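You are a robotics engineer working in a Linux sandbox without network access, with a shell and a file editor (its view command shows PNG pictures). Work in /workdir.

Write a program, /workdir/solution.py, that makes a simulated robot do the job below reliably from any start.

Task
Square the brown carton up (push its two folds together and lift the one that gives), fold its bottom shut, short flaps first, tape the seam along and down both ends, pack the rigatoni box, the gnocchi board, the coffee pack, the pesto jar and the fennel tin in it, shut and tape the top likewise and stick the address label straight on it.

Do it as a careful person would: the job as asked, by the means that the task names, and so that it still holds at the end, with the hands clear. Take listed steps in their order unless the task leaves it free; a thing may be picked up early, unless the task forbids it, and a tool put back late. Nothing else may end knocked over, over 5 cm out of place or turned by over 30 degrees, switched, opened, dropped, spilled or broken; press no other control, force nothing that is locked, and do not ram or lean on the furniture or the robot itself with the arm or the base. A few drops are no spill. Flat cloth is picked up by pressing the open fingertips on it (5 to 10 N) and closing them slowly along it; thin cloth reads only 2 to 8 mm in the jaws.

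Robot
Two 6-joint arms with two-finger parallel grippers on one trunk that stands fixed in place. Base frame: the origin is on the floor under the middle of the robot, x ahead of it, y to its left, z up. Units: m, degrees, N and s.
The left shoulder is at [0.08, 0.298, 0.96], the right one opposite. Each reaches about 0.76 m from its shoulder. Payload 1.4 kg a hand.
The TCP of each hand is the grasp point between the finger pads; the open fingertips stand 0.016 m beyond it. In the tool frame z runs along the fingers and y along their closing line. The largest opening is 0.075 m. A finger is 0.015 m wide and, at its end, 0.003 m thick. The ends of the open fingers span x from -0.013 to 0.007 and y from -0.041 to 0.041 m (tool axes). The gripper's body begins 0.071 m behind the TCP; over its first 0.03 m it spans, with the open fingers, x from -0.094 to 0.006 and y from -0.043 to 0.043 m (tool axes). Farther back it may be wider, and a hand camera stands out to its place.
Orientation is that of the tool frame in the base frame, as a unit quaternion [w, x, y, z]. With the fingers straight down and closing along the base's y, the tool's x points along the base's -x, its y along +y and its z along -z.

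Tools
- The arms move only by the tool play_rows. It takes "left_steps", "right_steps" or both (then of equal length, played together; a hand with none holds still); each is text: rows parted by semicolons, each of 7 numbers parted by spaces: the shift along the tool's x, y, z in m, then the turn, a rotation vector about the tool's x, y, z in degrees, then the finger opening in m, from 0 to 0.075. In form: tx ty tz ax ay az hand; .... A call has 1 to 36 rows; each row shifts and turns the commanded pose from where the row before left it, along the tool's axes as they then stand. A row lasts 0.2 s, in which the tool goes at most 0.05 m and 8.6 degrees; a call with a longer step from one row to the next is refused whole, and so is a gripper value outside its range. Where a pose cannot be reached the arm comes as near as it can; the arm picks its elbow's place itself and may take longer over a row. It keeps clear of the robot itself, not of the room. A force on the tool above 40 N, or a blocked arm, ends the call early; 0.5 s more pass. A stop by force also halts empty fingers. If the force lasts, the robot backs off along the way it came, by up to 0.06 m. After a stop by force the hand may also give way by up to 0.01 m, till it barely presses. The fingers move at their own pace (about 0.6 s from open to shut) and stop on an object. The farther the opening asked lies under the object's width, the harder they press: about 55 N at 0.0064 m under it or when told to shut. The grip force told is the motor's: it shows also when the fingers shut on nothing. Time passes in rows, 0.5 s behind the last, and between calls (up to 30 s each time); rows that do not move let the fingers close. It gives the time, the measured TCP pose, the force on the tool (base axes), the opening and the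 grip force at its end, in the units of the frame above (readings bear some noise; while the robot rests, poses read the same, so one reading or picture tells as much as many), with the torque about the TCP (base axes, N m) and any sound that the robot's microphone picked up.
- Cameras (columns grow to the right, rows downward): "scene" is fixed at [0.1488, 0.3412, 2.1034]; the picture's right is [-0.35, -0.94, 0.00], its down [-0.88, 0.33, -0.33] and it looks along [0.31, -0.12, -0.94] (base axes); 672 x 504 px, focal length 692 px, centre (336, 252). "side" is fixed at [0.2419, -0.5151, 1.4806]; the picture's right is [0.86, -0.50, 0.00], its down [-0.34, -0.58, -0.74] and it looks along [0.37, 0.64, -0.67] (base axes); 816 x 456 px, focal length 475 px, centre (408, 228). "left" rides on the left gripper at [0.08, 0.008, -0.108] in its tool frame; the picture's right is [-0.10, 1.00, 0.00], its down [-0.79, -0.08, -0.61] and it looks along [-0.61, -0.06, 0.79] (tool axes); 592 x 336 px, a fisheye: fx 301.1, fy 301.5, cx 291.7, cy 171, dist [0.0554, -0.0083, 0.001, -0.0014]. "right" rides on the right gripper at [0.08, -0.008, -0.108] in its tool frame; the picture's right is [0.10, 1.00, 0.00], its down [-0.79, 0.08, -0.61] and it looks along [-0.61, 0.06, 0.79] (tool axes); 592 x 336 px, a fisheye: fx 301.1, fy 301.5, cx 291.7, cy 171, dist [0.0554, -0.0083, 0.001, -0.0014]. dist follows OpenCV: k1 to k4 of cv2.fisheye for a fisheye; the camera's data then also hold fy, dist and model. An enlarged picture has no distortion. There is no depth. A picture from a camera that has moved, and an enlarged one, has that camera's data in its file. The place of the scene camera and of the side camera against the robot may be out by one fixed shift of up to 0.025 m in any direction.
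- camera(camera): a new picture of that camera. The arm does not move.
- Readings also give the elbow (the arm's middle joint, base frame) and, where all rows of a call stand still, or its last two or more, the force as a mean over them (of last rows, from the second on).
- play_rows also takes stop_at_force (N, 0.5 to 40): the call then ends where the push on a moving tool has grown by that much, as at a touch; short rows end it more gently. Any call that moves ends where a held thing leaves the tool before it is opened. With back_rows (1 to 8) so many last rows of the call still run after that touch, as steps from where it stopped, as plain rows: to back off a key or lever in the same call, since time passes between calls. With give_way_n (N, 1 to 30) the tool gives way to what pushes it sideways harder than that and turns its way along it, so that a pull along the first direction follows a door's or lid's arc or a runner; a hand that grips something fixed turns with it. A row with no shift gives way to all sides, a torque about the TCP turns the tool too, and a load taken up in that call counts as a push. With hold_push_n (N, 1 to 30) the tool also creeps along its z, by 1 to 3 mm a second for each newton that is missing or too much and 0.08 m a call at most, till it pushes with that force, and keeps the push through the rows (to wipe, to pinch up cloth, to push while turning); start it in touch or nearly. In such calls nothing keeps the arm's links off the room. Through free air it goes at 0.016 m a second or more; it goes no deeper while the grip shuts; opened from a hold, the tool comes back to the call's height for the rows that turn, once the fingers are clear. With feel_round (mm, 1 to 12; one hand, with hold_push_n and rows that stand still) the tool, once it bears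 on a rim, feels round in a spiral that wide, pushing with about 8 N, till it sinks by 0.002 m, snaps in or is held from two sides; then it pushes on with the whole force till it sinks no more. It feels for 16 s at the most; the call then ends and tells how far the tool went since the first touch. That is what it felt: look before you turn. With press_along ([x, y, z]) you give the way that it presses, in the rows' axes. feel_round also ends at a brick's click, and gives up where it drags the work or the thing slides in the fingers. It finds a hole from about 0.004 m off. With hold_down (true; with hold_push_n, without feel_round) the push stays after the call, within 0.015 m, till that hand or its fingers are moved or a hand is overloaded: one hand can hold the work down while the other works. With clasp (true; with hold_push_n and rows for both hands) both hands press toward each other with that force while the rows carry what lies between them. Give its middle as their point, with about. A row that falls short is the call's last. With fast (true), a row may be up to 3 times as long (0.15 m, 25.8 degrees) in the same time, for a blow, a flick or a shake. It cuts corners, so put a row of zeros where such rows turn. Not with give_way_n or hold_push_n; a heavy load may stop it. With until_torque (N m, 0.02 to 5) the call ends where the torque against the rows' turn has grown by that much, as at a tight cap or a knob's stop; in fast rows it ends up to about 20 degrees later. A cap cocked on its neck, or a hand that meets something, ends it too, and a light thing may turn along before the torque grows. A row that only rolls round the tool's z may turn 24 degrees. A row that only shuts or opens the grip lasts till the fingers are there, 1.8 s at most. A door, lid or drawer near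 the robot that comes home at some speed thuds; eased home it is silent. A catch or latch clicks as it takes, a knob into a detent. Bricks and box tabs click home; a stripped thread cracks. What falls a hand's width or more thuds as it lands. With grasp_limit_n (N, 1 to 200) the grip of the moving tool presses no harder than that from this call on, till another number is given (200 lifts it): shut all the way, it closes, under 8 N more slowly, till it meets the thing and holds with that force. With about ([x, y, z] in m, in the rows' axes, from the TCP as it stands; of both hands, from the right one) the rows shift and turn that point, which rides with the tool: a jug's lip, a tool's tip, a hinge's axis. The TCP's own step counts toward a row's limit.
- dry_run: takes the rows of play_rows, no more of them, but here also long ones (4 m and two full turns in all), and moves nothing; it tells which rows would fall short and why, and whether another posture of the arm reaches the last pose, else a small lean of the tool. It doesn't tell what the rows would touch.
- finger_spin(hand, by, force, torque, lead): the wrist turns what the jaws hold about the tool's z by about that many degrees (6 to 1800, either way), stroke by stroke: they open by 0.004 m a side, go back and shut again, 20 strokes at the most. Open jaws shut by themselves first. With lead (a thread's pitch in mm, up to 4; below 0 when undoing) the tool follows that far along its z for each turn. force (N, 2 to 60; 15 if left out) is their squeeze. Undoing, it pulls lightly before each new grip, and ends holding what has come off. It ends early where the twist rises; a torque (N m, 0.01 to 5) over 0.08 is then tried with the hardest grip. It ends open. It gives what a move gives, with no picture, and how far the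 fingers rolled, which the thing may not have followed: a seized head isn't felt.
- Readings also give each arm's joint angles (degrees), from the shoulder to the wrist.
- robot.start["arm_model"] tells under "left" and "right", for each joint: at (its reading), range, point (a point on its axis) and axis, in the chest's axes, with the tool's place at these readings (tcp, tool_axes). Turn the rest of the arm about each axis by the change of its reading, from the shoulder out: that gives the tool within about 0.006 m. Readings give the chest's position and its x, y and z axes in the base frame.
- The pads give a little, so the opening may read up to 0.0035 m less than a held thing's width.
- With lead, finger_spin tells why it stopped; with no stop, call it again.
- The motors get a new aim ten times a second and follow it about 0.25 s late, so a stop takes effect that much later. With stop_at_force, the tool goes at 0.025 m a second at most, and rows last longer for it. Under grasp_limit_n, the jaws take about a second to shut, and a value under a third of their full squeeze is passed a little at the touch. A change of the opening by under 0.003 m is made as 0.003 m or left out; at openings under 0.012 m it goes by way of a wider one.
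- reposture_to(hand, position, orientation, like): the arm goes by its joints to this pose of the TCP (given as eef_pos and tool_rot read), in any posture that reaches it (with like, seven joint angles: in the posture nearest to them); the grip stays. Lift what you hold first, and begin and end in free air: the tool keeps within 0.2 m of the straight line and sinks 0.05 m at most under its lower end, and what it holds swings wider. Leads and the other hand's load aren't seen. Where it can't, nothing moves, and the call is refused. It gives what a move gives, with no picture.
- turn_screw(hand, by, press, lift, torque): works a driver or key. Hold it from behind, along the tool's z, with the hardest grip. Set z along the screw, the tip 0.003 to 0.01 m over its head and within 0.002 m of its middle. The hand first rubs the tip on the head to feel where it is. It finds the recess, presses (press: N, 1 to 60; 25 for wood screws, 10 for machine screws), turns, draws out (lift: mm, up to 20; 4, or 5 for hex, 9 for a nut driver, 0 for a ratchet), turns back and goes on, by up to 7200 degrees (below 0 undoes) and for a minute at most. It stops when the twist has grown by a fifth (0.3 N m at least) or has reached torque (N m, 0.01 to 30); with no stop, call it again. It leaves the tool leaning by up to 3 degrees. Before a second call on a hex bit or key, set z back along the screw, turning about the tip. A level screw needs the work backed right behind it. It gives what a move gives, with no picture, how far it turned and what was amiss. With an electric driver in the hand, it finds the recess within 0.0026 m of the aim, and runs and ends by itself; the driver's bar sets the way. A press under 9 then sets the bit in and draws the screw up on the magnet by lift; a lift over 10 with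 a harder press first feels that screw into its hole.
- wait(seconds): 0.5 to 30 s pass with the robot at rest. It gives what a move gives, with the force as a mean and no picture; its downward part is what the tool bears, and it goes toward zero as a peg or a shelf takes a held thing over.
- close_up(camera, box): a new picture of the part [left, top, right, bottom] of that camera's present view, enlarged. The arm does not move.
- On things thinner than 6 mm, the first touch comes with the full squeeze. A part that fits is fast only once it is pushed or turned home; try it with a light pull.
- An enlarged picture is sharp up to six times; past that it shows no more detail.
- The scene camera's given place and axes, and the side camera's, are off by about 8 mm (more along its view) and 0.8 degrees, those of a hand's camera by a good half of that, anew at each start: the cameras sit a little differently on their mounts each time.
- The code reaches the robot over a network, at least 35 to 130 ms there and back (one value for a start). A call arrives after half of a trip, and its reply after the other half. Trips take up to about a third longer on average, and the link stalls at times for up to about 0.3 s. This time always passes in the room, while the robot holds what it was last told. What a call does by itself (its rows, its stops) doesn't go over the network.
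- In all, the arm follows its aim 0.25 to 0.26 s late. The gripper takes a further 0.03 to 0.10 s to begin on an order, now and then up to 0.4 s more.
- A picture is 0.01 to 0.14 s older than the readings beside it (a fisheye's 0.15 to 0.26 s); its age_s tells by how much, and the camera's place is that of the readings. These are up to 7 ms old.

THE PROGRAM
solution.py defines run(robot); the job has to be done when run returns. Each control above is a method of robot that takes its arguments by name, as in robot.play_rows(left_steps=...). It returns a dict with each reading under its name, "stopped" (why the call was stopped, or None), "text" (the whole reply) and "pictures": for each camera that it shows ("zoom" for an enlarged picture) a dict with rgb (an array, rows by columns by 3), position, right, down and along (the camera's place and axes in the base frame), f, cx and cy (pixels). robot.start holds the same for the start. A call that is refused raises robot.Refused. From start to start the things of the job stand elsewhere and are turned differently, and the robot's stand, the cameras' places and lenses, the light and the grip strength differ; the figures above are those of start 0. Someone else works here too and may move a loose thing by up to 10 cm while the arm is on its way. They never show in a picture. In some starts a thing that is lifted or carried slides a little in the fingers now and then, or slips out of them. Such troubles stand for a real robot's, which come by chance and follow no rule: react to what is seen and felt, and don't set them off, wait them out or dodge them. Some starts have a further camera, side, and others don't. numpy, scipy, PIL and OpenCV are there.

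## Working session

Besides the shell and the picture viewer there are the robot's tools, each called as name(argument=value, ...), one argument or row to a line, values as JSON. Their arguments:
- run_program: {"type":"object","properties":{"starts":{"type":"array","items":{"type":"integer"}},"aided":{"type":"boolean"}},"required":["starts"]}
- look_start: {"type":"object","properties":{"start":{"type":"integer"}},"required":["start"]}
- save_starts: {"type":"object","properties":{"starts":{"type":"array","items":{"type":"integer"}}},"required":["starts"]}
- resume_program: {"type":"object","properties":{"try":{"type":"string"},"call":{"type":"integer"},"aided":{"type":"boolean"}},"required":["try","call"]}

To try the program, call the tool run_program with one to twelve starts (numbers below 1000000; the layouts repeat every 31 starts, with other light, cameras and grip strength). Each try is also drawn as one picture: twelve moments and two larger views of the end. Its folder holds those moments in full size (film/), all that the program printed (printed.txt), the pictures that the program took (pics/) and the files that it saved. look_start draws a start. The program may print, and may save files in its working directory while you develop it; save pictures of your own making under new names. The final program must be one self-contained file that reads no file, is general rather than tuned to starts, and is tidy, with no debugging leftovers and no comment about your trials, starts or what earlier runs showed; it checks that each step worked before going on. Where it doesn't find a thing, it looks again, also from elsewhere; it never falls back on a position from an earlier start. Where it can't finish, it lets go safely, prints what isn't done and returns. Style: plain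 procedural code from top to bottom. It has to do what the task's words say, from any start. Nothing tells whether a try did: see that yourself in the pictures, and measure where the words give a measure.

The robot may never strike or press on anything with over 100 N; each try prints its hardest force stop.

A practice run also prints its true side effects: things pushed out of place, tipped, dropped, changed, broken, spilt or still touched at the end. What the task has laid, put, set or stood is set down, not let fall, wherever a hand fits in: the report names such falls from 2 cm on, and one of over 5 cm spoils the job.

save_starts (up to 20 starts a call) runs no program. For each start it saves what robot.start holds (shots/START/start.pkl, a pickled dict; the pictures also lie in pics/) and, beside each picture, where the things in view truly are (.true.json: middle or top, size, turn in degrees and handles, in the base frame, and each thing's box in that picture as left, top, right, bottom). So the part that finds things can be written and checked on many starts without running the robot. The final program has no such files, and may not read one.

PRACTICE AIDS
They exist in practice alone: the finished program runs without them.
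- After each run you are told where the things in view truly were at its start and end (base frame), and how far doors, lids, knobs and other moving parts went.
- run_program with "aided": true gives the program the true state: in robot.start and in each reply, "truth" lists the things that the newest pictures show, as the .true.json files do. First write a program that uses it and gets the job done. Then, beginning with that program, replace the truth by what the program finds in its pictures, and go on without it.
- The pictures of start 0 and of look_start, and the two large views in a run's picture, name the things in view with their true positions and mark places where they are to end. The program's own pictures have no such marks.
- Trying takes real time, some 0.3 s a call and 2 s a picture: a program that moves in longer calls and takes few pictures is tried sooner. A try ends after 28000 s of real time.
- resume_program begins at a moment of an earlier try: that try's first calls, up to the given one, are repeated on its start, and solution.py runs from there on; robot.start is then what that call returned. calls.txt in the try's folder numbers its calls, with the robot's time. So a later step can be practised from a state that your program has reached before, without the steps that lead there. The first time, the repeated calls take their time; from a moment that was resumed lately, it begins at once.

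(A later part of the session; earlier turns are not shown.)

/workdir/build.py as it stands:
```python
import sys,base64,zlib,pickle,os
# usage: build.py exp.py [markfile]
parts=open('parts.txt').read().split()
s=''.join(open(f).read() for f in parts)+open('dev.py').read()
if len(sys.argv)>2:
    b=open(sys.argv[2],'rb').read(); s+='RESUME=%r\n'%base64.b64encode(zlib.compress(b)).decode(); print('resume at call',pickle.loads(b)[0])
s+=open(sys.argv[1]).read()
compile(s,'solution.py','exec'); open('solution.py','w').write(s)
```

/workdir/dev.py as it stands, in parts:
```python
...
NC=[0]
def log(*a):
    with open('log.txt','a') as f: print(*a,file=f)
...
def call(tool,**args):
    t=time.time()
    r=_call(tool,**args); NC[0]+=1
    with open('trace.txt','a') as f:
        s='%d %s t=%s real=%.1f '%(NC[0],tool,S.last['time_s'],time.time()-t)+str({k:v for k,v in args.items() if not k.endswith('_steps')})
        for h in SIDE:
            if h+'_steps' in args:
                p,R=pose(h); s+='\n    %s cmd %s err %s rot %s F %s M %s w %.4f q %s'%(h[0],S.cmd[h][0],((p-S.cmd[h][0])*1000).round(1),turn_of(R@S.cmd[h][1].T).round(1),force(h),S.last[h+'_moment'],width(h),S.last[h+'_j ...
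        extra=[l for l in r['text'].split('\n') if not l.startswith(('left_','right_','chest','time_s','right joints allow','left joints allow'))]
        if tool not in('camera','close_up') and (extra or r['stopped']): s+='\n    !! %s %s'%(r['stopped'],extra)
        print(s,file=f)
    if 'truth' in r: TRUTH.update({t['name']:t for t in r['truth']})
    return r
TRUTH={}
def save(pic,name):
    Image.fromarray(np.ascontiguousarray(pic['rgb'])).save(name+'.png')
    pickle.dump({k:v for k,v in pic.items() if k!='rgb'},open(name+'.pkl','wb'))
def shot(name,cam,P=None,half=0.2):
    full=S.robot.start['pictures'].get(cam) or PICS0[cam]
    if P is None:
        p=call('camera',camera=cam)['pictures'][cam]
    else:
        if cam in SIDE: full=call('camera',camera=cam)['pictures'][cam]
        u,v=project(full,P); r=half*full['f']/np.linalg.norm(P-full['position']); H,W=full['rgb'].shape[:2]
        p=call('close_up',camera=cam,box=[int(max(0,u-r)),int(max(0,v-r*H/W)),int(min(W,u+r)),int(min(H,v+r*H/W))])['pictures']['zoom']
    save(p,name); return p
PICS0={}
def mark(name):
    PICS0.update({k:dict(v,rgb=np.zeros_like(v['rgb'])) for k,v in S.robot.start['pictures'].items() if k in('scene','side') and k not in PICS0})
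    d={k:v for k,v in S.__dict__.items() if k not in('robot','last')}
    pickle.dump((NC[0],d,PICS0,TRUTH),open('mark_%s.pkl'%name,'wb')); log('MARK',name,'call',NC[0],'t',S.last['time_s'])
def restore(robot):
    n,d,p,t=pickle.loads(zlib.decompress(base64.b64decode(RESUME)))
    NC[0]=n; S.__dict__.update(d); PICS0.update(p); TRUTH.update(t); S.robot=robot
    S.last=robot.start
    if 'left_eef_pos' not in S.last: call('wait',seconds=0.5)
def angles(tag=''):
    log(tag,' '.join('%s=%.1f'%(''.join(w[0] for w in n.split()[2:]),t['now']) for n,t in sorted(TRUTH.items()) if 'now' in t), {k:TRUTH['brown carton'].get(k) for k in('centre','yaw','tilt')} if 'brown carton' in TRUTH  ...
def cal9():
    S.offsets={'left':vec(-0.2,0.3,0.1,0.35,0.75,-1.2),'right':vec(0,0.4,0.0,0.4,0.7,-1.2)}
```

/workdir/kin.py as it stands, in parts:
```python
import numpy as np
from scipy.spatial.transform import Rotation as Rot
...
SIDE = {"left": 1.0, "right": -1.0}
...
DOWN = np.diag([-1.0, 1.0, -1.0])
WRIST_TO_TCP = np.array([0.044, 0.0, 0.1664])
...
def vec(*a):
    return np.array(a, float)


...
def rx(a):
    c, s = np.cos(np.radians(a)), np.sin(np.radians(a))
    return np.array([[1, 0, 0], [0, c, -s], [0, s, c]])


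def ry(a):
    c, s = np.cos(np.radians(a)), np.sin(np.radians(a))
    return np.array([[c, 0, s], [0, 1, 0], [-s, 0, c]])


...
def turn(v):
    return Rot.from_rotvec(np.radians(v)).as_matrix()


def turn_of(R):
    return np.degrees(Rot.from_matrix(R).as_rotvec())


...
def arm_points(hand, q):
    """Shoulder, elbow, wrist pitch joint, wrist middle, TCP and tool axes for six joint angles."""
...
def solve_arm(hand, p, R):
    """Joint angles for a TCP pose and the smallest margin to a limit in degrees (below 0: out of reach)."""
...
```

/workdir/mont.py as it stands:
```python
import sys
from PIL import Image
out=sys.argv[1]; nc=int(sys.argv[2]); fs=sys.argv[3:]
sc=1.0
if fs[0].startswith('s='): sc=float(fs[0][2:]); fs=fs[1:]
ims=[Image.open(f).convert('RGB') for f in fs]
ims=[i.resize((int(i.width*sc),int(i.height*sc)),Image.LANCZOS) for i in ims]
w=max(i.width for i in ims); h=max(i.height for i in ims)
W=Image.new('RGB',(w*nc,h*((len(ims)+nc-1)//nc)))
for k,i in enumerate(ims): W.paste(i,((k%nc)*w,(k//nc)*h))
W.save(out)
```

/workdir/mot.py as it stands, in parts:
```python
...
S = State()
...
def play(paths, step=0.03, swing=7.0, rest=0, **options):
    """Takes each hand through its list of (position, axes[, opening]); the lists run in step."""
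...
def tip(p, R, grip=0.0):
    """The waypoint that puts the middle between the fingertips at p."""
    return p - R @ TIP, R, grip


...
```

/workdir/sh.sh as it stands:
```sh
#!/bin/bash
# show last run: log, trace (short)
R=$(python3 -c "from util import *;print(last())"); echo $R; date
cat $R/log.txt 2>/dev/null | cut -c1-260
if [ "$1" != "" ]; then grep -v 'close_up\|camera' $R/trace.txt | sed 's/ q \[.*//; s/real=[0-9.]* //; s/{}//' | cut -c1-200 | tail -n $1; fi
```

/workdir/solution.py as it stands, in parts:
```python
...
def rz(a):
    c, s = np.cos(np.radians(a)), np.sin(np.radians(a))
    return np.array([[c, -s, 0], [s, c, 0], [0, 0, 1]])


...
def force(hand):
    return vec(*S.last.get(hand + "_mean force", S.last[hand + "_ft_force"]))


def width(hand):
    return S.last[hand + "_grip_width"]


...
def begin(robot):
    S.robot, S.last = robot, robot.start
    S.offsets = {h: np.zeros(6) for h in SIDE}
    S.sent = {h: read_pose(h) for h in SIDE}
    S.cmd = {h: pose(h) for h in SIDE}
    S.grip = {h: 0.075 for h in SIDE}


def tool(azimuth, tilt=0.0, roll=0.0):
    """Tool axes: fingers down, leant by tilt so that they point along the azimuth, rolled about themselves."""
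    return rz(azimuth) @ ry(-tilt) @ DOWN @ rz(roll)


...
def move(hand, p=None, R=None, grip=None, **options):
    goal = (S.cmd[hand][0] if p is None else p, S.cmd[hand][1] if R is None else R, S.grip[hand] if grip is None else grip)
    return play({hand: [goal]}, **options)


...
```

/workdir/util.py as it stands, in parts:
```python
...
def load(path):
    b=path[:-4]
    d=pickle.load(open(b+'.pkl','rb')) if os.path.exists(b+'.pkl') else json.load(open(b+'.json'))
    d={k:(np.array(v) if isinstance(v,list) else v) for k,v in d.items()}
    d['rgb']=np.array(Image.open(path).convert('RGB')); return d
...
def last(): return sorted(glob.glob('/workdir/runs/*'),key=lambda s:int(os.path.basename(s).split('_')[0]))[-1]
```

View /workdir/v/m.png

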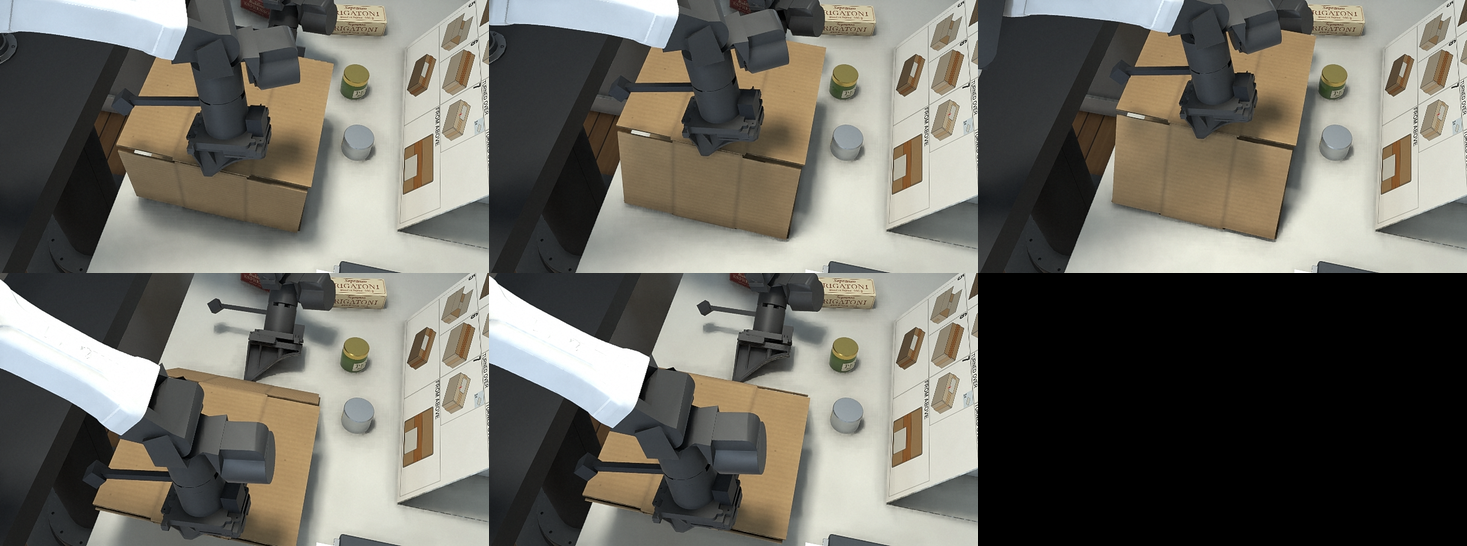

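```bash
cd /workdir && cat runs/019_start9/calls.txt | tail -14; head -5 runs/019_start9/trace.txt | cut -c1-400; cat > e8c.py <<'EOF'
def look(n):
    shot(n,'side',vec(0.41,-0.0,0.82),0.42); angles(n)
def run(robot):
    restore(robot)
    C=vec(0.41,-0.045,0.74)
    def Rr(a,f,up=0.003,shift=0.03):
        s,c=np.sin(np.radians(a)),np.cos(np.radians(a))
        R=ry(-12-max(0,a-118)*0.3)@rx(-8+max(0,a-118)*0.5)@DOWN
        fold=C+vec(0,-0.12-0.17*c-0.003-shift,0.003+0.17*s+0.003+up)
        return tip(fold+0.012*vec(0,c,-s)-0.003*vec(0,s,c),R)
    play({'right':[Rr(125,0,0)]})
    p,R=S.cmd['left']
    play({'left':[(p+vec(0,0.03,0.02),R),(p+vec(-0.1,0.14,0.1),R),(vec(0.25,0.3,0.95),DOWN)]})
    look('a')
    for top in (145,155,165):
        play({'right':[Rr(a,0,0) for a in range(125,top+1,5)]},step=0.02,rest=1)
        look('b%d'%top)
        play({'right':[Rr(a,0,0) for a in list(range(top,70,-10))+[70]]},step=0.025,rest=1)
        look('c%d'%top)
        if top==165: break
        play({'right':[Rr(a,0,-0.002) for a in range(80,126,9)]},step=0.02)
    mark('free')
EOF
python3 build.py e8c.py runs/019_start9/mark_over.pkl
```

```text
13 18.1 s play_rows
14 18.2 s close_up
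15 19.9 s play_rows
16 20.0 s close_up
17 22.0 s play_rows
18 22.2 s close_up
19 25.8 s play_rows
20 25.9 s close_up
21 28.8 s play_rows
22 31.2 s play_rows
23 31.4 s close_up
24 35.4 s play_rows
25 35.5 s close_up
26 38.4 s play_rows
15 play_rows t=19.9 real=7.8 {}
    l cmd [0.4068 0.0618 0.7511] err [-0.9 18.   0.9] rot [2.6 1.5 0.8] F [1.  3.2 2.1] M [0.03, 0.03, 0.02] w 0.0000 q [15.5, 48.7, 0.0, 102.6, 14.8, 48.4, 22.6]
    r cmd [ 0.4034 -0.1888  0.9172] err [-1.9 -6.5  4.1] rot [-5.2  1.7 -0.1] F [ 1.1 -0.3  0.1] M [0.03, -0.02, -0.01] w 0.0000 q [20.7, 22.9, 0.0, 89.3, 61.3, 102.5, 22.0]
    !! stopped in row 4 (left hand): the force on the tool passed its limit at 40 N (the readings are from after the stop); the commanded pose is now the measured one ['stops so far: 1, the hardest at 40 N', 'stopped in row 4 (left hand): the force on the tool passed its limit at 40 N (the readings are from after the stop); the commanded pose is now the measured one']
16 close_up t=19.9 real=1.6 {'camera': 'side', 'box': [218, 146, 599, 359]}
resume at call 23
```

resume_program(
  try="019_start9",
  call=23,
  aided=true,
)

```text
start 9: the program ran to its end; ended at 59 s after 17 calls; force stops 5, the hardest at 68 N; side effects: pp carton right is still touched; picture: runs/020_start9/film.png
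truly, at the start (base frame, m): brown carton middle [0.41, -0.045, 0.742], turned -90.0 degrees; rigatoni box middle [0.591, 0.324, 0.761], turned 10.0 degrees; brown carton inside top [0.36, -0.045, 0.828], turned -90.0 degrees; gnocchi board middle [0.455, 0.44, 0.748], turned 12.0 degrees; coffee pack middle [0.386, 0.341, 0.76], turned -20.0 degrees; pesto jar middle [0.605, 0.144, 0.766], turned 67.0 degrees; fennel tin middle [0.623, 0.008, 0.76], turned -145.0 degrees; address label middle [0.635, -0.3, 0.815], turned -90.0 degrees; red tape gun middle [0.439, -0.466, 0.769], turned 10.0 degrees; brown carton right bottom flap middle [0.315, -0.25, 0.745], turned to -0.0 degrees (shut 90.0, open 0.0); brown carton back bottom flap middle [0.311, -0.215, 0.752], turned to 0.0 degrees (shut 90.0, open 0.0); brown carton left bottom flap middle [0.315, -0.01, 0.749], turned to 0.0 degrees (shut 90.0, open 0.0); brown carton right wall middle [0.41, -0.25, 0.745], turned to 2.0 degrees (shut 90.0, open 0.0); brown carton left wall middle [0.41, -0.01, 0.749], turned to 2.0 degrees (shut 90.0, open 0.0); brown carton back wall middle [0.41, -0.215, 0.752], turned to 178.0 degrees (shut 90.0, open 0.0); brown carton front bottom flap middle [0.311, -0.045, 0.742], turned to 0.0 degrees (shut 90.0, open 0.0)
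truly, at the end (base frame, m): brown carton middle [0.411, -0.025, 0.742], turned -90.0 degrees; rigatoni box middle [0.591, 0.324, 0.761], turned 10.0 degrees; brown carton inside top [0.362, -0.025, 0.828], turned -90.0 degrees; gnocchi board middle [0.455, 0.44, 0.748], turned 12.0 degrees; coffee pack middle [0.386, 0.341, 0.76], turned -20.0 degrees; pesto jar middle [0.605, 0.144, 0.766], turned 67.0 degrees; fennel tin middle [0.623, 0.008, 0.76], turned -145.0 degrees; address label middle [0.635, -0.3, 0.815], turned -90.0 degrees; brown carton right wall middle [0.411, -0.088, 0.807], turned to 132.9 degrees (shut 90.0, open 0.0); brown carton right bottom flap middle [0.316, -0.088, 0.807], turned to -0.0 degrees (shut 90.0, open 0.0); brown carton right top flap middle [0.506, -0.088, 0.807], turned to -0.0 degrees (shut 90.0, open 0.0); brown carton front bottom flap middle [0.312, -0.025, 0.742], turned to 0.1 degrees (shut 90.0, open 0.0); brown carton front top flap middle [0.51, -0.025, 0.742], turned to 0.3 degrees (shut 90.0, open 0.0); brown carton back wall middle [0.411, 0.091, 0.87], turned to 47.1 degrees (shut 90.0, open 0.0); brown carton back bottom flap middle [0.312, 0.091, 0.87], turned to 0.0 degrees (shut 90.0, open 0.0); brown carton back top flap middle [0.51, 0.091, 0.87], turned to 0.0 degrees (shut 90.0, open 0.0)
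truly, parts that move: brown carton right bottom flap turns from 90 (shut) to 0 (open) degrees: -0 at the start, -0 to -0 on the way, -0 at the end; brown carton back bottom flap turns from 90 (shut) to 0 (open) degrees: 0 at the start, 0 to 0 on the way, 0 at the end; brown carton left bottom flap turns from 90 (shut) to 0 (open) degrees: 0 at the start, 0 to 0 on the way, -0 at the end; brown carton right wall turns from 90 (shut) to 0 (open) degrees: 2 at the start, 2 to 135 on the way, 132.9 at the end; brown carton left wall turns from 90 (shut) to 0 (open) degrees: 2 at the start, 2 to 135 on the way, 135 at the end; brown carton back wall turns from 90 (shut) to 0 (open) degrees: 178 at the start, 45 to 178 on the way, 47.1 at the end; brown carton front bottom flap turns from 90 (shut) to 0 (open) degrees: 0 at the start, 0 to 0.1 on the way, 0.1 at the end; brown carton left top flap turns from 90 (shut) to 0 (open) degrees: 0 at the start, 0 to 1.6 on the way, 1.6 at the end
```

```bash
cd /workdir && sed -i "s/'right joints allow','left joints allow'/'right joints allow','left joints allow','stops so far'/" dev.py; ./sh.sh 22 | grep -v 'stops so far'; R=$(ls -d runs/*|tail -1); python3 mont.py v/m.png 3 s=0.6 $R/b1*.png $R/c1*.png
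```

```text
/workdir/runs/020_start9
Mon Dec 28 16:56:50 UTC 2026
a bbf=0.0 btf=0.0 bw=64.3 fbf=0.1 ftf=0.3 lbf=-0.0 ltf=1.6 lw=115.7 rbf=-0.0 rtf=-0.0 rw=115.7 {'centre': [0.406, -0.047, 0.742], 'yaw': -90.0, 'tilt': 0}
b145 bbf=0.0 btf=0.0 bw=45.0 fbf=0.1 ftf=0.3 lbf=-0.0 ltf=1.6 lw=135.0 rbf=-0.0 rtf=-0.0 rw=135.0 {'centre': [0.407, -0.045, 0.742], 'yaw': -90.0, 'tilt': 0}
c145 bbf=0.0 btf=0.0 bw=101.9 fbf=0.1 ftf=0.3 lbf=-0.0 ltf=1.6 lw=135.0 rbf=-0.0 rtf=-0.0 rw=78.1 {'centre': [0.407, -0.04, 0.742], 'yaw': -90.0, 'tilt': 0}
b155 bbf=0.0 btf=0.0 bw=45.0 fbf=0.1 ftf=0.3 lbf=-0.0 ltf=1.6 lw=135.0 rbf=-0.0 rtf=-0.0 rw=135.0 {'centre': [0.407, -0.039, 0.742], 'yaw': -90.0, 'tilt': 0}
c155 bbf=0.0 btf=0.0 bw=45.0 fbf=0.1 ftf=0.3 lbf=-0.0 ltf=1.6 lw=135.0 rbf=-0.0 rtf=-0.0 rw=135.0 {'centre': [0.407, -0.038, 0.742], 'yaw': -90.0, 'tilt': 0}
b165 bbf=0.0 btf=0.0 bw=45.0 fbf=0.1 ftf=0.3 lbf=-0.0 ltf=1.6 lw=135.0 rbf=-0.0 rtf=-0.0 rw=135.0 {'centre': [0.407, -0.036, 0.742], 'yaw': -90.0, 'tilt': 0}
c165 bbf=0.0 btf=0.0 bw=47.0 fbf=0.1 ftf=0.3 lbf=-0.0 ltf=1.6 lw=135.0 rbf=-0.0 rtf=-0.0 rw=133.0 {'centre': [0.411, -0.025, 0.742], 'yaw': -90.0, 'tilt': 0}
MARK free call 40 t 58.9
29 play_rows t=42.9 
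    r cmd [ 0.4038 -0.2526  0.9083] err [-1.9  3.7 -3.6] rot [ 0.9  0.7 -0.8] F [ 4.5  1.1 -0.1] M [-0.01, 0.04, -0.08] w 0.0000
31 play_rows t=46.3 
    r cmd [ 0.4032 -0.1086  0.8899] err [-1.   1.5 -0.1] rot [ 0.   0.5 -0.2] F [2.  0.3 1.5] M [-0.05, 0.0, 0.05] w 0.0000
32 play_rows t=48.5 
    r cmd [ 0.4011 -0.059   0.8288] err [ -2.1 -16.6  20.7] rot [-5.   1.3 -1.1] F [-3.1 -3.1  4.2] M [-0.09, -0.03, -0.01] w 0.0000
34 play_rows t=50.1 
    r cmd [ 0.4038 -0.2526  0.9083] err [ -7.6 172.3 -63.9] rot [ 12.1 -10.    4.8] F [-0.5 -0.9  3.4] M [-0.1, 0.04, -0.04] w 0.0000
36 play_rows t=54.9 
    r cmd [ 0.4032 -0.1086  0.8899] err [ 0.7  1.7 -1.3] rot [ 0.5 -0.1  0.4] F [-0.8 -2.3  0.7] M [-0.08, 0.02, 0.03] w 0.0000
37 play_rows t=57.4 
    r cmd [ 0.4005 -0.0504  0.8023] err [  0.3 -22.4  46.7] rot [-8.3  3.1 -3. ] F [-3.8 -3.1  3.6] M [-0.03, -0.05, 0.0] w 0.0000
39 play_rows t=58.9 
    r cmd [ 0.4038 -0.2526  0.9083] err [  1.4 181.9 -65.8] rot [ 15.3 -14.1   6.7] F [-3.5 -1.6  0.7] M [0.02, -0.03, 0.03] w 0.0000
```

View /workdir/v/m.png

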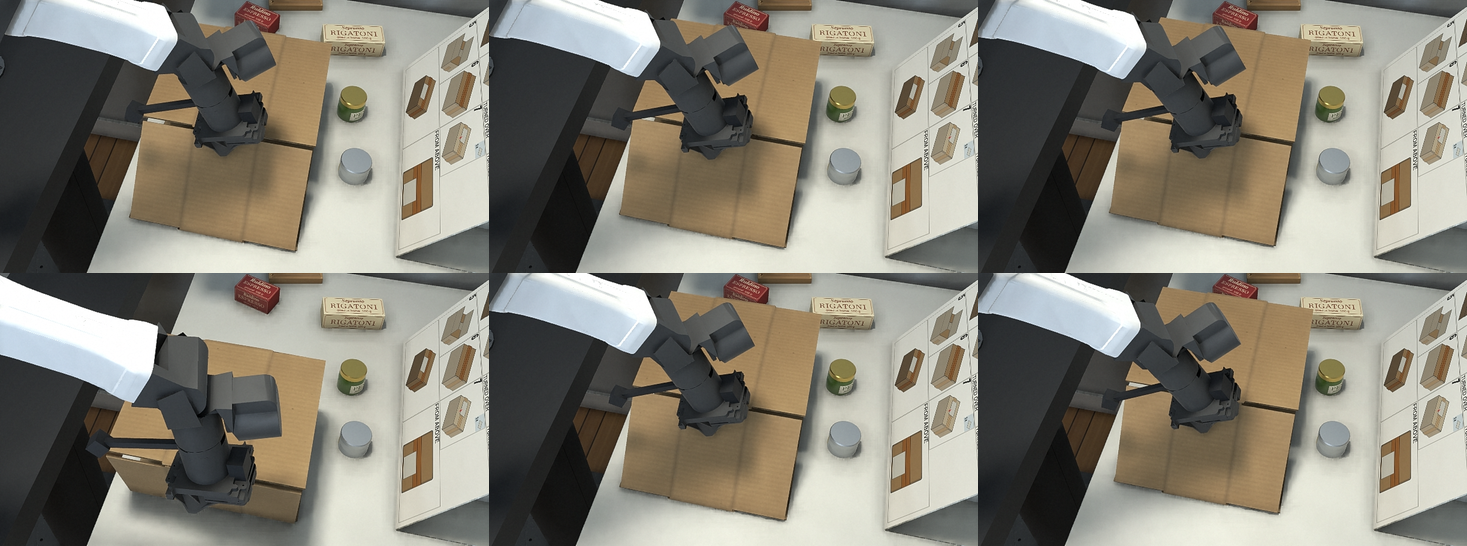

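```bash
cd /workdir && python3 - <<'EOF'
s=open('dev.py').read()
s=s.replace("""    if 'truth' in r: TRUTH.update({t['name']:t for t in r['truth']})
    return r
""","""    if 'truth' in r: TRUTH.update({t['name']:t for t in r['truth']})
    return r
def snapshot():
    if not PICS0: PICS0.update({k:dict(v,rgb=np.zeros(v['rgb'].shape[:2]+(0,),np.uint8)) for k,v in S.robot.start['pictures'].items() if k in('scene','side')})
    d={k:v for k,v in S.__dict__.items() if k not in('robot','last')}
    return NC[0],d,PICS0,TRUTH
_play=play
def play(*a,**k):
    r=_play(*a,**k)
    with open('states.pkl','ab') as f: pickle.dump(snapshot(),f)
    return r
""")
a=s.index("def mark(name):"); b=s.index("def restore")
s=s[:a]+"""def mark(name):
    pickle.dump(snapshot(),open('mark_%s.pkl'%name,'wb')); log('MARK',name,'call',NC[0],'t',S.last['time_s'])
"""+s[b:]
s=s.replace("    full=S.robot.start['pictures'].get(cam) or PICS0[cam]\n","    snapshot(); full=PICS0.get(cam)\n")
s=s.replace("    if 'left_eef_pos' not in S.last: call('wait',seconds=0.5)\n","    if 'left_eef_pos' not in S.last: call('wait',seconds=0.5)\n")
open('dev.py','w').write(s)
open('build.py','w').write('''import sys,base64,zlib,pickle,os,glob
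# usage: build.py exp.py [run markname|call]
parts=open('parts.txt').read().split()
s=''.join(open(f).read() for f in parts)+open('dev.py').read()
if len(sys.argv)>2:
    d=glob.glob('runs/%03d_*'%int(sys.argv[2].split('_')[0]))
    d=[x for x in d if '_' not in sys.argv[2] or x.endswith('start'+sys.argv[2].split('_')[1])][0]
    if sys.argv[3].isdigit():
        f=open(d+'/states.pkl','rb'); st=None
        while True:
            try: x=pickle.load(f)
            except EOFError: break
            if x[0]<=int(sys.argv[3]): st=x
        b=pickle.dumps(st)
    else: b=open(d+'/mark_%s.pkl'%sys.argv[3],'rb').read()
    s+='RESUME=%r\\n'%base64.b64encode(zlib.compress(b)).decode(); print('resume',d,'at call',pickle.loads(b)[0])
s+=open(sys.argv[1]).read()
compile(s,'solution.py','exec'); open('solution.py','w').write(s)
''')
EOF
cat > e9.py <<'EOF'
def gun():
    g=TRUTH.get('red tape gun',{}); log('gun',{k:g.get(k) for k in('centre','size','yaw','tilt','handles')},'w',width('right'),'F',force('right'),'M',S.last['right_moment'])
def run(robot):
    begin(robot); cal9()
    G=rz(10); O=vec(0.589,-0.493,0.769)
    P=O+G@vec(-0.205,0.036,-0.003); R=tool(10,35)
    play({'right':[(P+0.15*Z,R,0.06),(P+0.06*Z,R),(P,R)],'left':[(vec(0.36,0.15,0.95),DOWN,0.075)]},rest=2)
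    shot('a0','right'); shot('a1','side',P+0.1*X,0.25); gun()
    mark('pre')
    move('right',grip=0.0,rest=4)
    gun()
    move('right',P+0.06*Z,step=0.012,rest=5)
    shot('a2','side',P+0.1*X+0.05*Z,0.25); shot('a3','right'); gun()
    mark('held')
    # gun frame in the tool
    Gt=R.T@G; Ot=R.T@(O-P)
    def at(o,az,al):
        m=rz(az)@X; f=-(np.cos(np.radians(al))*m+np.sin(np.radians(al))*Z); u=rz(az)@Y
        Rg=np.array([f,np.cross(u,f),u]).T; Rt=Rg@Gt.T
        return o-Rt@Ot,Rt
    move('right',P+0.25*Z)
    play({'right':[at(vec(0.45,-0.28,0.83),90,90)]},step=0.025,swing=5,rest=5)
    shot('a4','side',vec(0.45,-0.28,0.92),0.3); shot('a5','right'); shot('a6','scene',vec(0.45,-0.28,0.9),0.25); gun()
    shot('a7','left')
    mark('up')
EOF
python3 build.py e9.py
```

```text
(no output)
```

run_program(
  starts=[9],
  aided=true,
)

```text
start 9: the program ran to its end; ended at 17 s after 13 calls; force stops 0; side effects: pp gun is still touched; picture: runs/021_start9/film.png
truly, at the start (base frame, m): brown carton middle [0.41, -0.045, 0.742], turned -90.0 degrees; rigatoni box middle [0.591, 0.324, 0.761], turned 10.0 degrees; brown carton inside top [0.36, -0.045, 0.828], turned -90.0 degrees; gnocchi board middle [0.455, 0.44, 0.748], turned 12.0 degrees; coffee pack middle [0.386, 0.341, 0.76], turned -20.0 degrees; pesto jar middle [0.605, 0.144, 0.766], turned 67.0 degrees; fennel tin middle [0.623, 0.008, 0.76], turned -145.0 degrees; address label middle [0.635, -0.3, 0.815], turned -90.0 degrees; red tape gun middle [0.439, -0.466, 0.769], turned 10.0 degrees; brown carton right bottom flap middle [0.315, -0.25, 0.745], turned to -0.0 degrees (shut 90.0, open 0.0); brown carton back bottom flap middle [0.311, -0.215, 0.752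], turned to 0.0 degrees (shut 90.0, open 0.0); brown carton left bottom flap middle [0.315, -0.01, 0.749], turned to 0.0 degrees (shut 90.0, open 0.0); brown carton right wall middle [0.41, -0.25, 0.745], turned to 2.0 degrees (shut 90.0, open 0.0); brown carton left wall middle [0.41, -0.01, 0.749], turned to 2.0 degrees (shut 90.0, open 0.0); brown carton back wall middle [0.41, -0.215, 0.752], turned to 178.0 degrees (shut 90.0, open 0.0); brown carton front bottom flap middle [0.311, -0.045, 0.742], turned to 0.0 degrees (shut 90.0, open 0.0)
truly, at the end (base frame, m): brown carton middle [0.41, -0.045, 0.742], turned -90.0 degrees; rigatoni box middle [0.591, 0.324, 0.761], turned 10.0 degrees; brown carton inside top [0.36, -0.045, 0.828], turned -90.0 degrees; gnocchi board middle [0.455, 0.44, 0.748], turned 12.0 degrees; coffee pack middle [0.386, 0.341, 0.76], turned -20.0 degrees; pesto jar middle [0.605, 0.144, 0.766], turned 67.0 degrees; fennel tin middle [0.623, 0.008, 0.76], turned -145.0 degrees; address label middle [0.635, -0.3, 0.815], turned -90.0 degrees; red tape gun middle [0.414, -0.343, 0.961], turned 74.0 degrees; brown carton left bottom flap middle [0.315, -0.01, 0.749], turned to 0.0 degrees (shut 90.0, open 0.0); brown carton left wall middle [0.41, -0.01, 0.749], turned to 2.0 degrees (shut 90.0, open 0.0); brown carton front bottom flap middle [0.311, -0.045, 0.742], turned to 0.0 degrees (shut 90.0, open 0.0); brown carton left top flap middle [0.505, -0.01, 0.749], turned to 0.0 degrees (shut 90.0, open 0.0); brown carton right wall middle [0.41, -0.25, 0.745], turned to 2.0 degrees (shut 90.0, open 0.0); brown carton back wall middle [0.41, -0.215, 0.752], turned to 178.0 degrees (shut 90.0, open 0.0); brown carton right bottom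 flap middle [0.315, -0.25, 0.745], turned to -0.0 degrees (shut 90.0, open 0.0)
truly, parts that move: brown carton right bottom flap turns from 90 (shut) to 0 (open) degrees: -0 at the start, -0 to -0 on the way, -0 at the end; brown carton back bottom flap turns from 90 (shut) to 0 (open) degrees: 0 at the start, 0 to 0 on the way, 0 at the end; brown carton left bottom flap turns from 90 (shut) to 0 (open) degrees: 0 at the start, 0 to 0 on the way, 0 at the end; brown carton right wall turns from 90 (shut) to 0 (open) degrees: 2 at the start, 2 to 2 on the way, 2 at the end; brown carton left wall turns from 90 (shut) to 0 (open) degrees: 2 at the start, 2 to 2 on the way, 2 at the end; brown carton back wall turns from 90 (shut) to 0 (open) degrees: 178 at the start, 178 to 178 on the way, 178 at the end; brown carton front bottom flap turns from 90 (shut) to 0 (open) degrees: 0 at the start, 0 to 0 on the way, 0 at the end; brown carton right top flap turns from 90 (shut) to 0 (open) degrees: -0 at the start, -0 to -0 on the way, -0 at the end
```

```bash
cd /workdir && ./sh.sh 22; R=$(ls -d runs/*|tail -1); python3 mont.py v/m.png 3 s=0.75 $R/a[0-5].png
```

```text
/workdir/runs/021_start9
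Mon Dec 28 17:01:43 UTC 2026
gun {'centre': [0.439, -0.466, 0.769], 'size': [0.307, 0.125, 0.058], 'yaw': 10.0, 'tilt': 0, 'handles': [[0.35, -0.499, 0.769]]} w 0.0599 F [-1.32  0.39  2.14] M [-0.02, 0.08, -0.04]
MARK pre call 3 t 3.2
gun {'centre': [0.439, -0.462, 0.769], 'size': [0.307, 0.125, 0.058], 'yaw': 9.0, 'tilt': 0, 'handles': [[0.349, -0.495, 0.769]]} w 0.0218 F [-1.    0.49  2.5 ] M [0.02, 0.16, 0.02]
gun {'centre': [0.43, -0.46, 0.82], 'size': [0.307, 0.125, 0.058], 'yaw': 9.0, 'tilt': 3, 'handles': [[0.34, -0.492, 0.824]]} w 0.0218 F [-0.79  1.17 -6.3 ] M [-0.13, 0.26, 0.0]
MARK held call 7 t 8.4
gun {'centre': [0.414, -0.343, 0.961], 'size': [0.307, 0.125, 0.058], 'yaw': 74.0, 'tilt': 67, 'handles': [[0.408, -0.399, 1.039]]} w 0.0218 F [ 5.6 -0.4 -1.7] M [-0.12, 0.11, 0.05]
MARK up call 13 t 16.3
1 play_rows t=3.2 
    l cmd [0.36 0.15 0.95] err [ 0.1  0.3 -0.4] rot [-0.  -0.3 -0.2] F [-3.88  2.39 -1.29] M [0.02, -0.03, -0.03] w 0.0751
    r cmd [ 0.3809 -0.4931  0.766 ] err [-1.5  0.6 -0.5] rot [-0.2  0.2 -0. ] F [-1.32  0.39  2.14] M [-0.02, 0.08, -0.04] w 0.0599
4 play_rows t=5.8 
    r cmd [ 0.3809 -0.4931  0.766 ] err [-1.2  0.  -0.6] rot [-0.3  0.2 -0.2] F [-1.    0.49  2.5 ] M [0.02, 0.16, 0.02] w 0.0218
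5 play_rows t=8.4 
    r cmd [ 0.3809 -0.4931  0.826 ] err [-9.1  1.8 -6.2] rot [ 0.3  2.5 -0.6] F [-0.79  1.17 -6.3 ] M [-0.13, 0.26, 0.0] w 0.0218
8 play_rows t=11.0 
    r cmd [ 0.3809 -0.4931  1.016 ] err [-8.   0.1 -7.3] rot [ 0.   2.5 -0.6] F [-1.1  1.5 -6.4] M [-0.13, 0.26, -0.04] w 0.0218
9 play_rows t=16.3 
    r cmd [ 0.453 -0.316  1.035] err [-36.2 -62.6 -22.3] rot [ 44.7   7.6 -47.5] F [ 5.6 -0.4 -1.7] M [-0.12, 0.11, 0.05] w 0.0218
    !! None ['right hand out of reach, approached as far as the arm can: row 23 (row 23: joint 6 at its end (1 is at the shoulder); short by 0.004 m and 5.0 degrees)']
```

View /workdir/v/m.png

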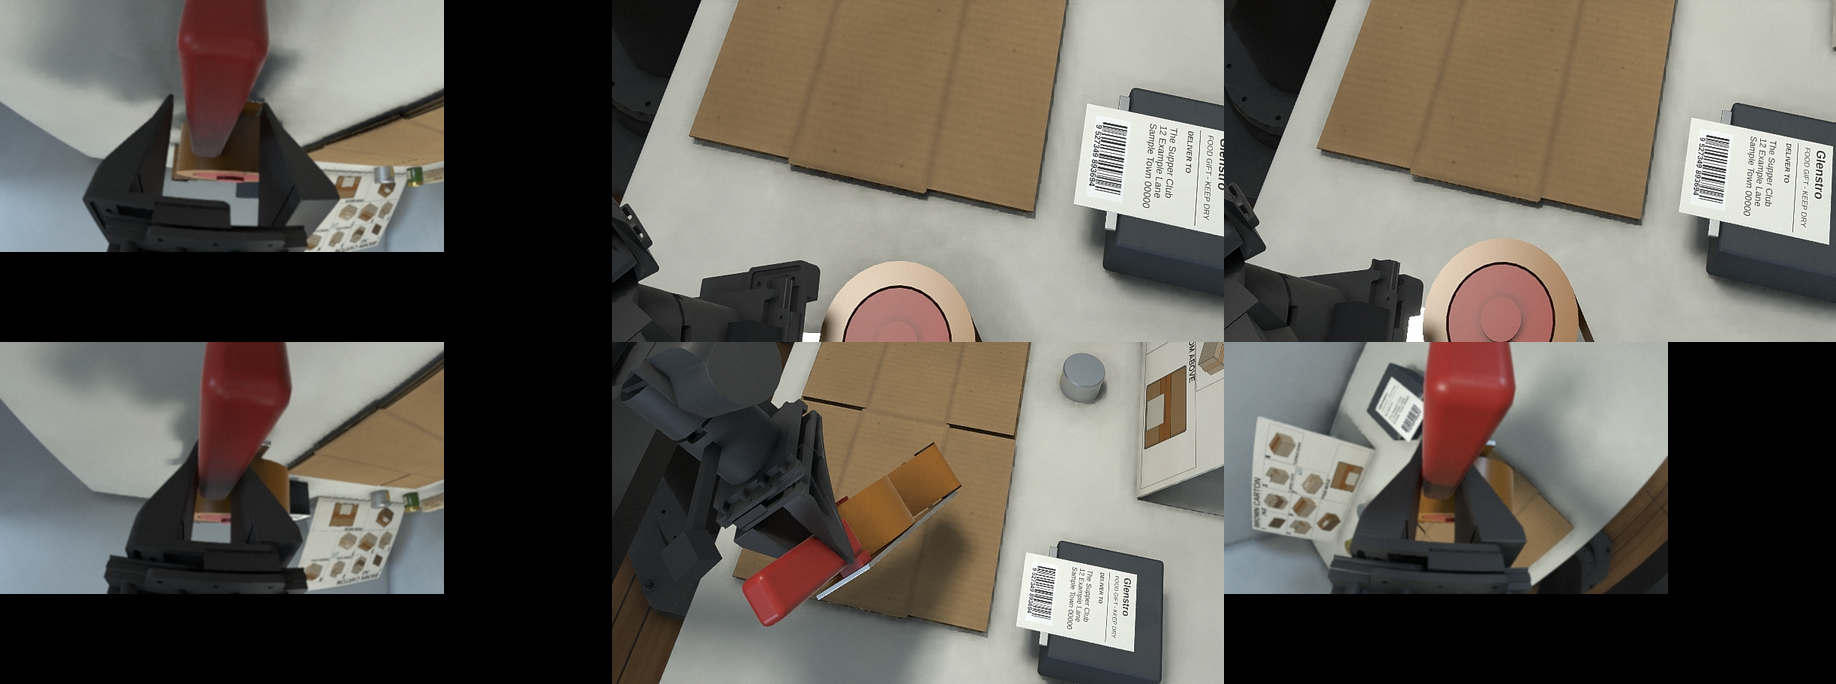

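```bash
cd /workdir && cat > t.py <<'EOF'
from util import *
def gunpose(o,az,al,tau,fg=-0.2):
    m=rz(az)@X; f=-(np.cos(np.radians(al))*m+np.sin(np.radians(al))*Z); u=rz(az)@Y
    Rg=np.array([f,np.cross(u,f),u]).T
    return o+Rg@vec(fg,0.036,-0.003),Rg@tool(0,tau)
def marg(c,az,als,tau,zt):
    m=rz(az)@X; out=[]
    for (s,dz),al in zip([(-0.135,-0.06),(-0.13,0.02),(0,0.012),(0.12,0.012),(0.16,-0.03)],als):
        p,R=gunpose(vec(*c,zt+dz)+s*m,az,al,tau)
        q,g=solve_arm('right',p,R); w=p-R@WRIST_TO_TCP
        out.append(min(g,(np.hypot(w[0]-0.06,w[1]+0.3)-0.1)*300))
    return min(out)
for zt in (0.937,0.851):
  print('z',zt)
  for az in range(0,360,30):
    row=[]
    for tau in (0,20,40):
      for als in ([90,90,70,60,60],[90,90,90,90,95],[110]*5,[125,120,115,115,115]):
        best=max((marg((x,y),az,als,tau,zt),x,y) for x in np.arange(0.36,0.57,0.05) for y in np.arange(-0.25,0.11,0.07))
        row.append((best[0],'t%d a%d-%d %.0f@(%.2f,%.2f)'%(tau,als[0],als[-1],*best)))
    print(az,' | '.join(r[1] for r in sorted(row,reverse=True)[:4] if r[0]>-5))
EOF
time python3 t.py
```

```text
z 0.937
0 
30 t20 a110-110 17@(0.51,-0.25) | t40 a110-110 14@(0.51,-0.25) | t40 a125-115 10@(0.51,-0.18) | t20 a125-115 8@(0.51,-0.25)
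60 t20 a110-110 17@(0.41,-0.04) | t20 a125-115 14@(0.41,0.03) | t40 a125-115 12@(0.41,0.03) | t40 a110-110 12@(0.41,-0.04)
90 
120 
150 t20 a90-95 -2@(0.36,-0.25)
180 
210 
240 
270 
300 
330 
z 0.851
0 
30 t40 a110-110 25@(0.51,-0.18) | t40 a125-115 19@(0.51,-0.11) | t20 a110-110 17@(0.51,-0.18) | t20 a125-115 15@(0.56,-0.18)
60 t40 a110-110 28@(0.41,0.03) | t20 a110-110 17@(0.41,0.03) | t20 a125-115 14@(0.41,0.03) | t20 a90-95 13@(0.36,-0.11)
90 
120 
150 t40 a90-95 2@(0.36,-0.25) | t20 a90-95 -2@(0.36,-0.25)
180 t20 a90-95 10@(0.36,-0.11) | t40 a90-95 -4@(0.36,-0.11)
210 
240 
270 
300 
330 
real	0m5.183s
user	0m5.290s
sys	0m0.050s
```

```bash
cd /workdir && cat > mot.py <<'EOF'


STIFFNESS = vec(380, 430, 230, 23, 13, 11)
TIP = vec(-0.003, 0.0, 0.016)
ZERO = np.zeros(3)
Way = namedtuple("Way", "p R grip push", defaults=(None, ZERO))


class State:
    """What the program knows: the robot, its last reply and the commanded poses."""


S = State()


def read_pose(hand):
    w = S.last[hand + "_tool_rot"]
    return vec(*S.last[hand + "_eef_pos"]), Rot.from_quat([w[1], w[2], w[3], w[0]]).as_matrix()


def offset_pose(hand, p, R, offsets):
    """The pose that the tool has when the joints stand so many degrees further."""
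    q = solve_arm(hand, p, R)[0]
    p0, R0 = arm_points(hand, q)[4:]
    p1, R1 = arm_points(hand, q + offsets)[4:]
    return p + p1 - p0, R1 @ R0.T @ R


def pose(hand):
    return offset_pose(hand, *read_pose(hand), S.offsets[hand])


def tip_at(hand):
    p, R = pose(hand)
    return p + R @ TIP


def force(hand):
    return vec(*S.last.get(hand + "_mean force", S.last[hand + "_ft_force"]))


def width(hand):
    return S.last[hand + "_grip_width"]


def call(tool, **args):
    reply = getattr(S.robot, tool)(**args)
    if "left_eef_pos" in reply:
        S.last = reply
    return reply


def begin(robot):
    S.robot, S.last = robot, robot.start
    S.offsets = {h: np.zeros(6) for h in SIDE}
    S.load = {h: (0.0, ZERO) for h in SIDE}
    S.sent = {h: read_pose(h) for h in SIDE}
    S.cmd = {h: Way(*pose(h), 0.075) for h in SIDE}


def tool(azimuth, tilt=0.0, roll=0.0):
    """Tool axes: fingers down, leant by tilt so that they point along the azimuth, rolled about themselves."""
    return rz(azimuth) @ ry(-tilt) @ DOWN @ rz(roll)


def tip(p, R, grip=None, push=ZERO):
    """The waypoint that puts the middle between the fingertips at p."""
    return Way(p - R @ TIP, R, grip, push)


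def blend(a, b, t):
    return Way(a.p + t * (b.p - a.p), a.R @ turn(t * turn_of(a.R.T @ b.R)), b.grip, a.push + t * (b.push - a.push))


def command(hand, way):
    """The pose to ask for, so that the soft joints come to rest at the waypoint under its push and the load."""
    bend = np.zeros(6)
    weight, centre = S.load[hand]
    if weight or way.push.any():
        q = solve_arm(hand, way.p, way.R)[0]
        near = [arm_points(hand, q + d)[4:] for d in np.vstack([np.zeros(6), 0.1 * np.eye(6)])]
        work = np.array([(p + R @ TIP) @ way.push + (p + R @ centre)[2] * weight for p, R in near])
        bend = np.degrees((work[1:] - work[0]) / np.radians(0.1) / STIFFNESS)
    return offset_pose(hand, way.p, way.R, bend - S.offsets[hand])


def play(paths, step=0.03, swing=7.0, rest=0, **options):
    """Takes each hand through its list of waypoints; the lists run in step. Tells whether it got through."""
    rows = {h: [] for h in paths}
    at = {h: S.cmd[h] for h in paths}
    sent = {h: S.sent[h] for h in paths}
    for k in range(max(len(w) for w in paths.values())):
        goal, n = {}, 1
        for h, ways in paths.items():
            g = Way(*ways[min(k, len(ways) - 1)])
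            goal[h] = g._replace(grip=at[h].grip) if g.grip is None else g
            (p0, R0), sent[h] = sent[h], command(h, g)
            n = max(n, np.linalg.norm(sent[h][0] - p0) / step, np.linalg.norm(turn_of(R0.T @ sent[h][1])) / swing)
        n = int(np.ceil(n - 1e-6))
        for h in paths:
            rows[h] += [blend(at[h], goal[h], (i + 1) / n) for i in range(n)]
        at = goal
    for h in rows:
        rows[h] += [rows[h][-1]] * rest
    for k in range(0, len(rows[h]), 36):
        for h in rows:
            text = []
            for way in rows[h][k:k + 36]:
                (p0, R0), (p1, R1) = S.sent[h], command(h, way)
                shift, spin = R0.T @ (p1 - p0), turn_of(R0.T @ R1)
                part = 1 / max(1.0, np.linalg.norm(shift) / 0.049, np.linalg.norm(spin) / 8.5)
                text.append("%.5f %.5f %.5f %.3f %.3f %.3f %.4f" % (*(part * shift), *(part * spin), way.grip))
                S.sent[h], S.cmd[h] = (p0 + R0 @ (part * shift), R0 @ turn(part * spin)), way
            options[h + "_steps"] = ";".join(text)
        reply = call("play_rows", **options)
        if reply["stopped"] or "out of reach" in reply["text"]:
            for h in rows:
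                S.sent[h], S.cmd[h] = read_pose(h), Way(*pose(h), S.cmd[h].grip)
            return False
    return True


def move(hand, p=None, R=None, grip=None, push=ZERO, **options):
    now = S.cmd[hand]
    return play({hand: [Way(now.p if p is None else p, now.R if R is None else R, grip, push)]}, **options)


def swing_path(hand, start, goal, n=6):
    """Waypoints along which all joints turn evenly, and the TCP goes straight."""
    q0, q1 = solve_arm(hand, *start[:2])[0], solve_arm(hand, *goal[:2])[0]
    goal = Way(*goal)
    return [Way(*arm_points(hand, q0 + (q1 - q0) * k / n)[4:], goal.grip) for k in range(1, n)] + [goal]


def project(pic, P):
    c = (np.asarray(P, float) - pic["position"]) @ np.array([pic["right"], pic["down"], pic["along"]]).T
    if pic.get("model") == "fisheye":
        r = np.hypot(c[..., 0], c[..., 1]) + 1e-9
        t = np.arctan2(r, c[..., 2])
        k = t * (1 + sum(d * t ** (2 * i + 2) for i, d in enumerate(pic["dist"]))) / r
    else:
        k = 1 / c[..., 2]
    return np.stack([pic["cx"] + pic["f"] * k * c[..., 0], pic["cy"] + pic.get("fy", pic["f"]) * k * c[..., 1]], -1)
EOF
sed -i 's/^import numpy as np$/from collections import namedtuple\n\nimport numpy as np/' kin.py
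python3 - <<'EOF'
s=open('dev.py').read()
s=s.replace("    d={k:v for k,v in S.__dict__.items() if k not in('robot','last')}\n","    d={k:plain(v) for k,v in S.__dict__.items() if k not in('robot','last')}\n")
s=s.replace("def snapshot():","""def plain(v):
    if isinstance(v,tuple) and hasattr(v,'_fields'): return ('NT',type(v).__name__,tuple(v))
    if isinstance(v,dict): return {k:plain(x) for k,x in v.items()}
    return v
def unplain(v):
    if isinstance(v,tuple) and len(v)==3 and isinstance(v[0],str) and v[0]=='NT': return globals()[v[1]](*v[2])
    if isinstance(v,dict): return {k:unplain(x) for k,x in v.items()}
    return v
def snapshot():""")
s=s.replace("S.__dict__.update(d);","S.__dict__.update(unplain(d));")
open('dev.py','w').write(s)
EOF
cat > e9.py <<'EOF'
def gun():
    g=TRUTH.get('red tape gun',{}); log('gun',{k:g.get(k) for k in('centre','yaw','tilt')},'w',width('right'),'F',force('right'),'M',S.last['right_moment'])
G=rz(10); O=vec(0.589,-0.493,0.769)
P=O+G@vec(-0.205,0.036,-0.003); R=tool(10,35)
Gt=R.T@G; Ot=R.T@(O-P)
def at(o,az,al,push=ZERO):
    m=rz(az)@X; f=-(np.cos(np.radians(al))*m+np.sin(np.radians(al))*Z); u=rz(az)@Y
    Rg=np.array([f,np.cross(u,f),u]).T; Rt=Rg@Gt.T
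    return Way(o-Rt@Ot,Rt,None,push)
def views(n,o):
    shot(n+'s','scene',o+0.04*Z,0.13); shot(n+'d','side',o+0.04*Z,0.15); shot(n+'l','left',o+0.02*Z,0.08); gun()
def run(robot):
    begin(robot); cal9()
    o=vec(0.42,-0.2,0.80); m=rz(45)@X
    play({'right':[(P+0.15*Z,R,0.06),(P+0.06*Z,R),(P,R)],'left':[tip(vec(0.34,0.02,0.80),tool(-45,15),0.03)]},rest=2)
    move('right',grip=0.0,rest=4)
    S.load['right']=(4.5,Ot+Gt@vec(-0.12,0.045,0))
    move('right',P+0.06*Z,step=0.012,rest=2)
    mark('held')
    move('right',P+0.22*Z)
    play({'right':swing_path('right',S.cmd['right'],at(o,45,105)),'left':[tip(vec(0.34,0.02,0.747),tool(-45,15),0.03,-12*Z)]},step=0.025,swing=5,rest=3)
    views('a',o); mark('up')
    move('right',*at(o-0.05*Z,45,105)[:2],stop_at_force=4)
    p,Rt=pose('right'); o=p+Rt@Ot; log('touch',o)
    views('b',o); mark('down')
    for k in range(3):
        o=o+0.04*m
        play({'right':[at(o,45,105,-3*Z)]},step=0.008); p,Rt=pose('right'); log('roller',p+Rt@Ot-o)
        views('c%d'%k,o)
    mark('run')
EOF
python3 build.py e9.py
```

```text
(no output)
```

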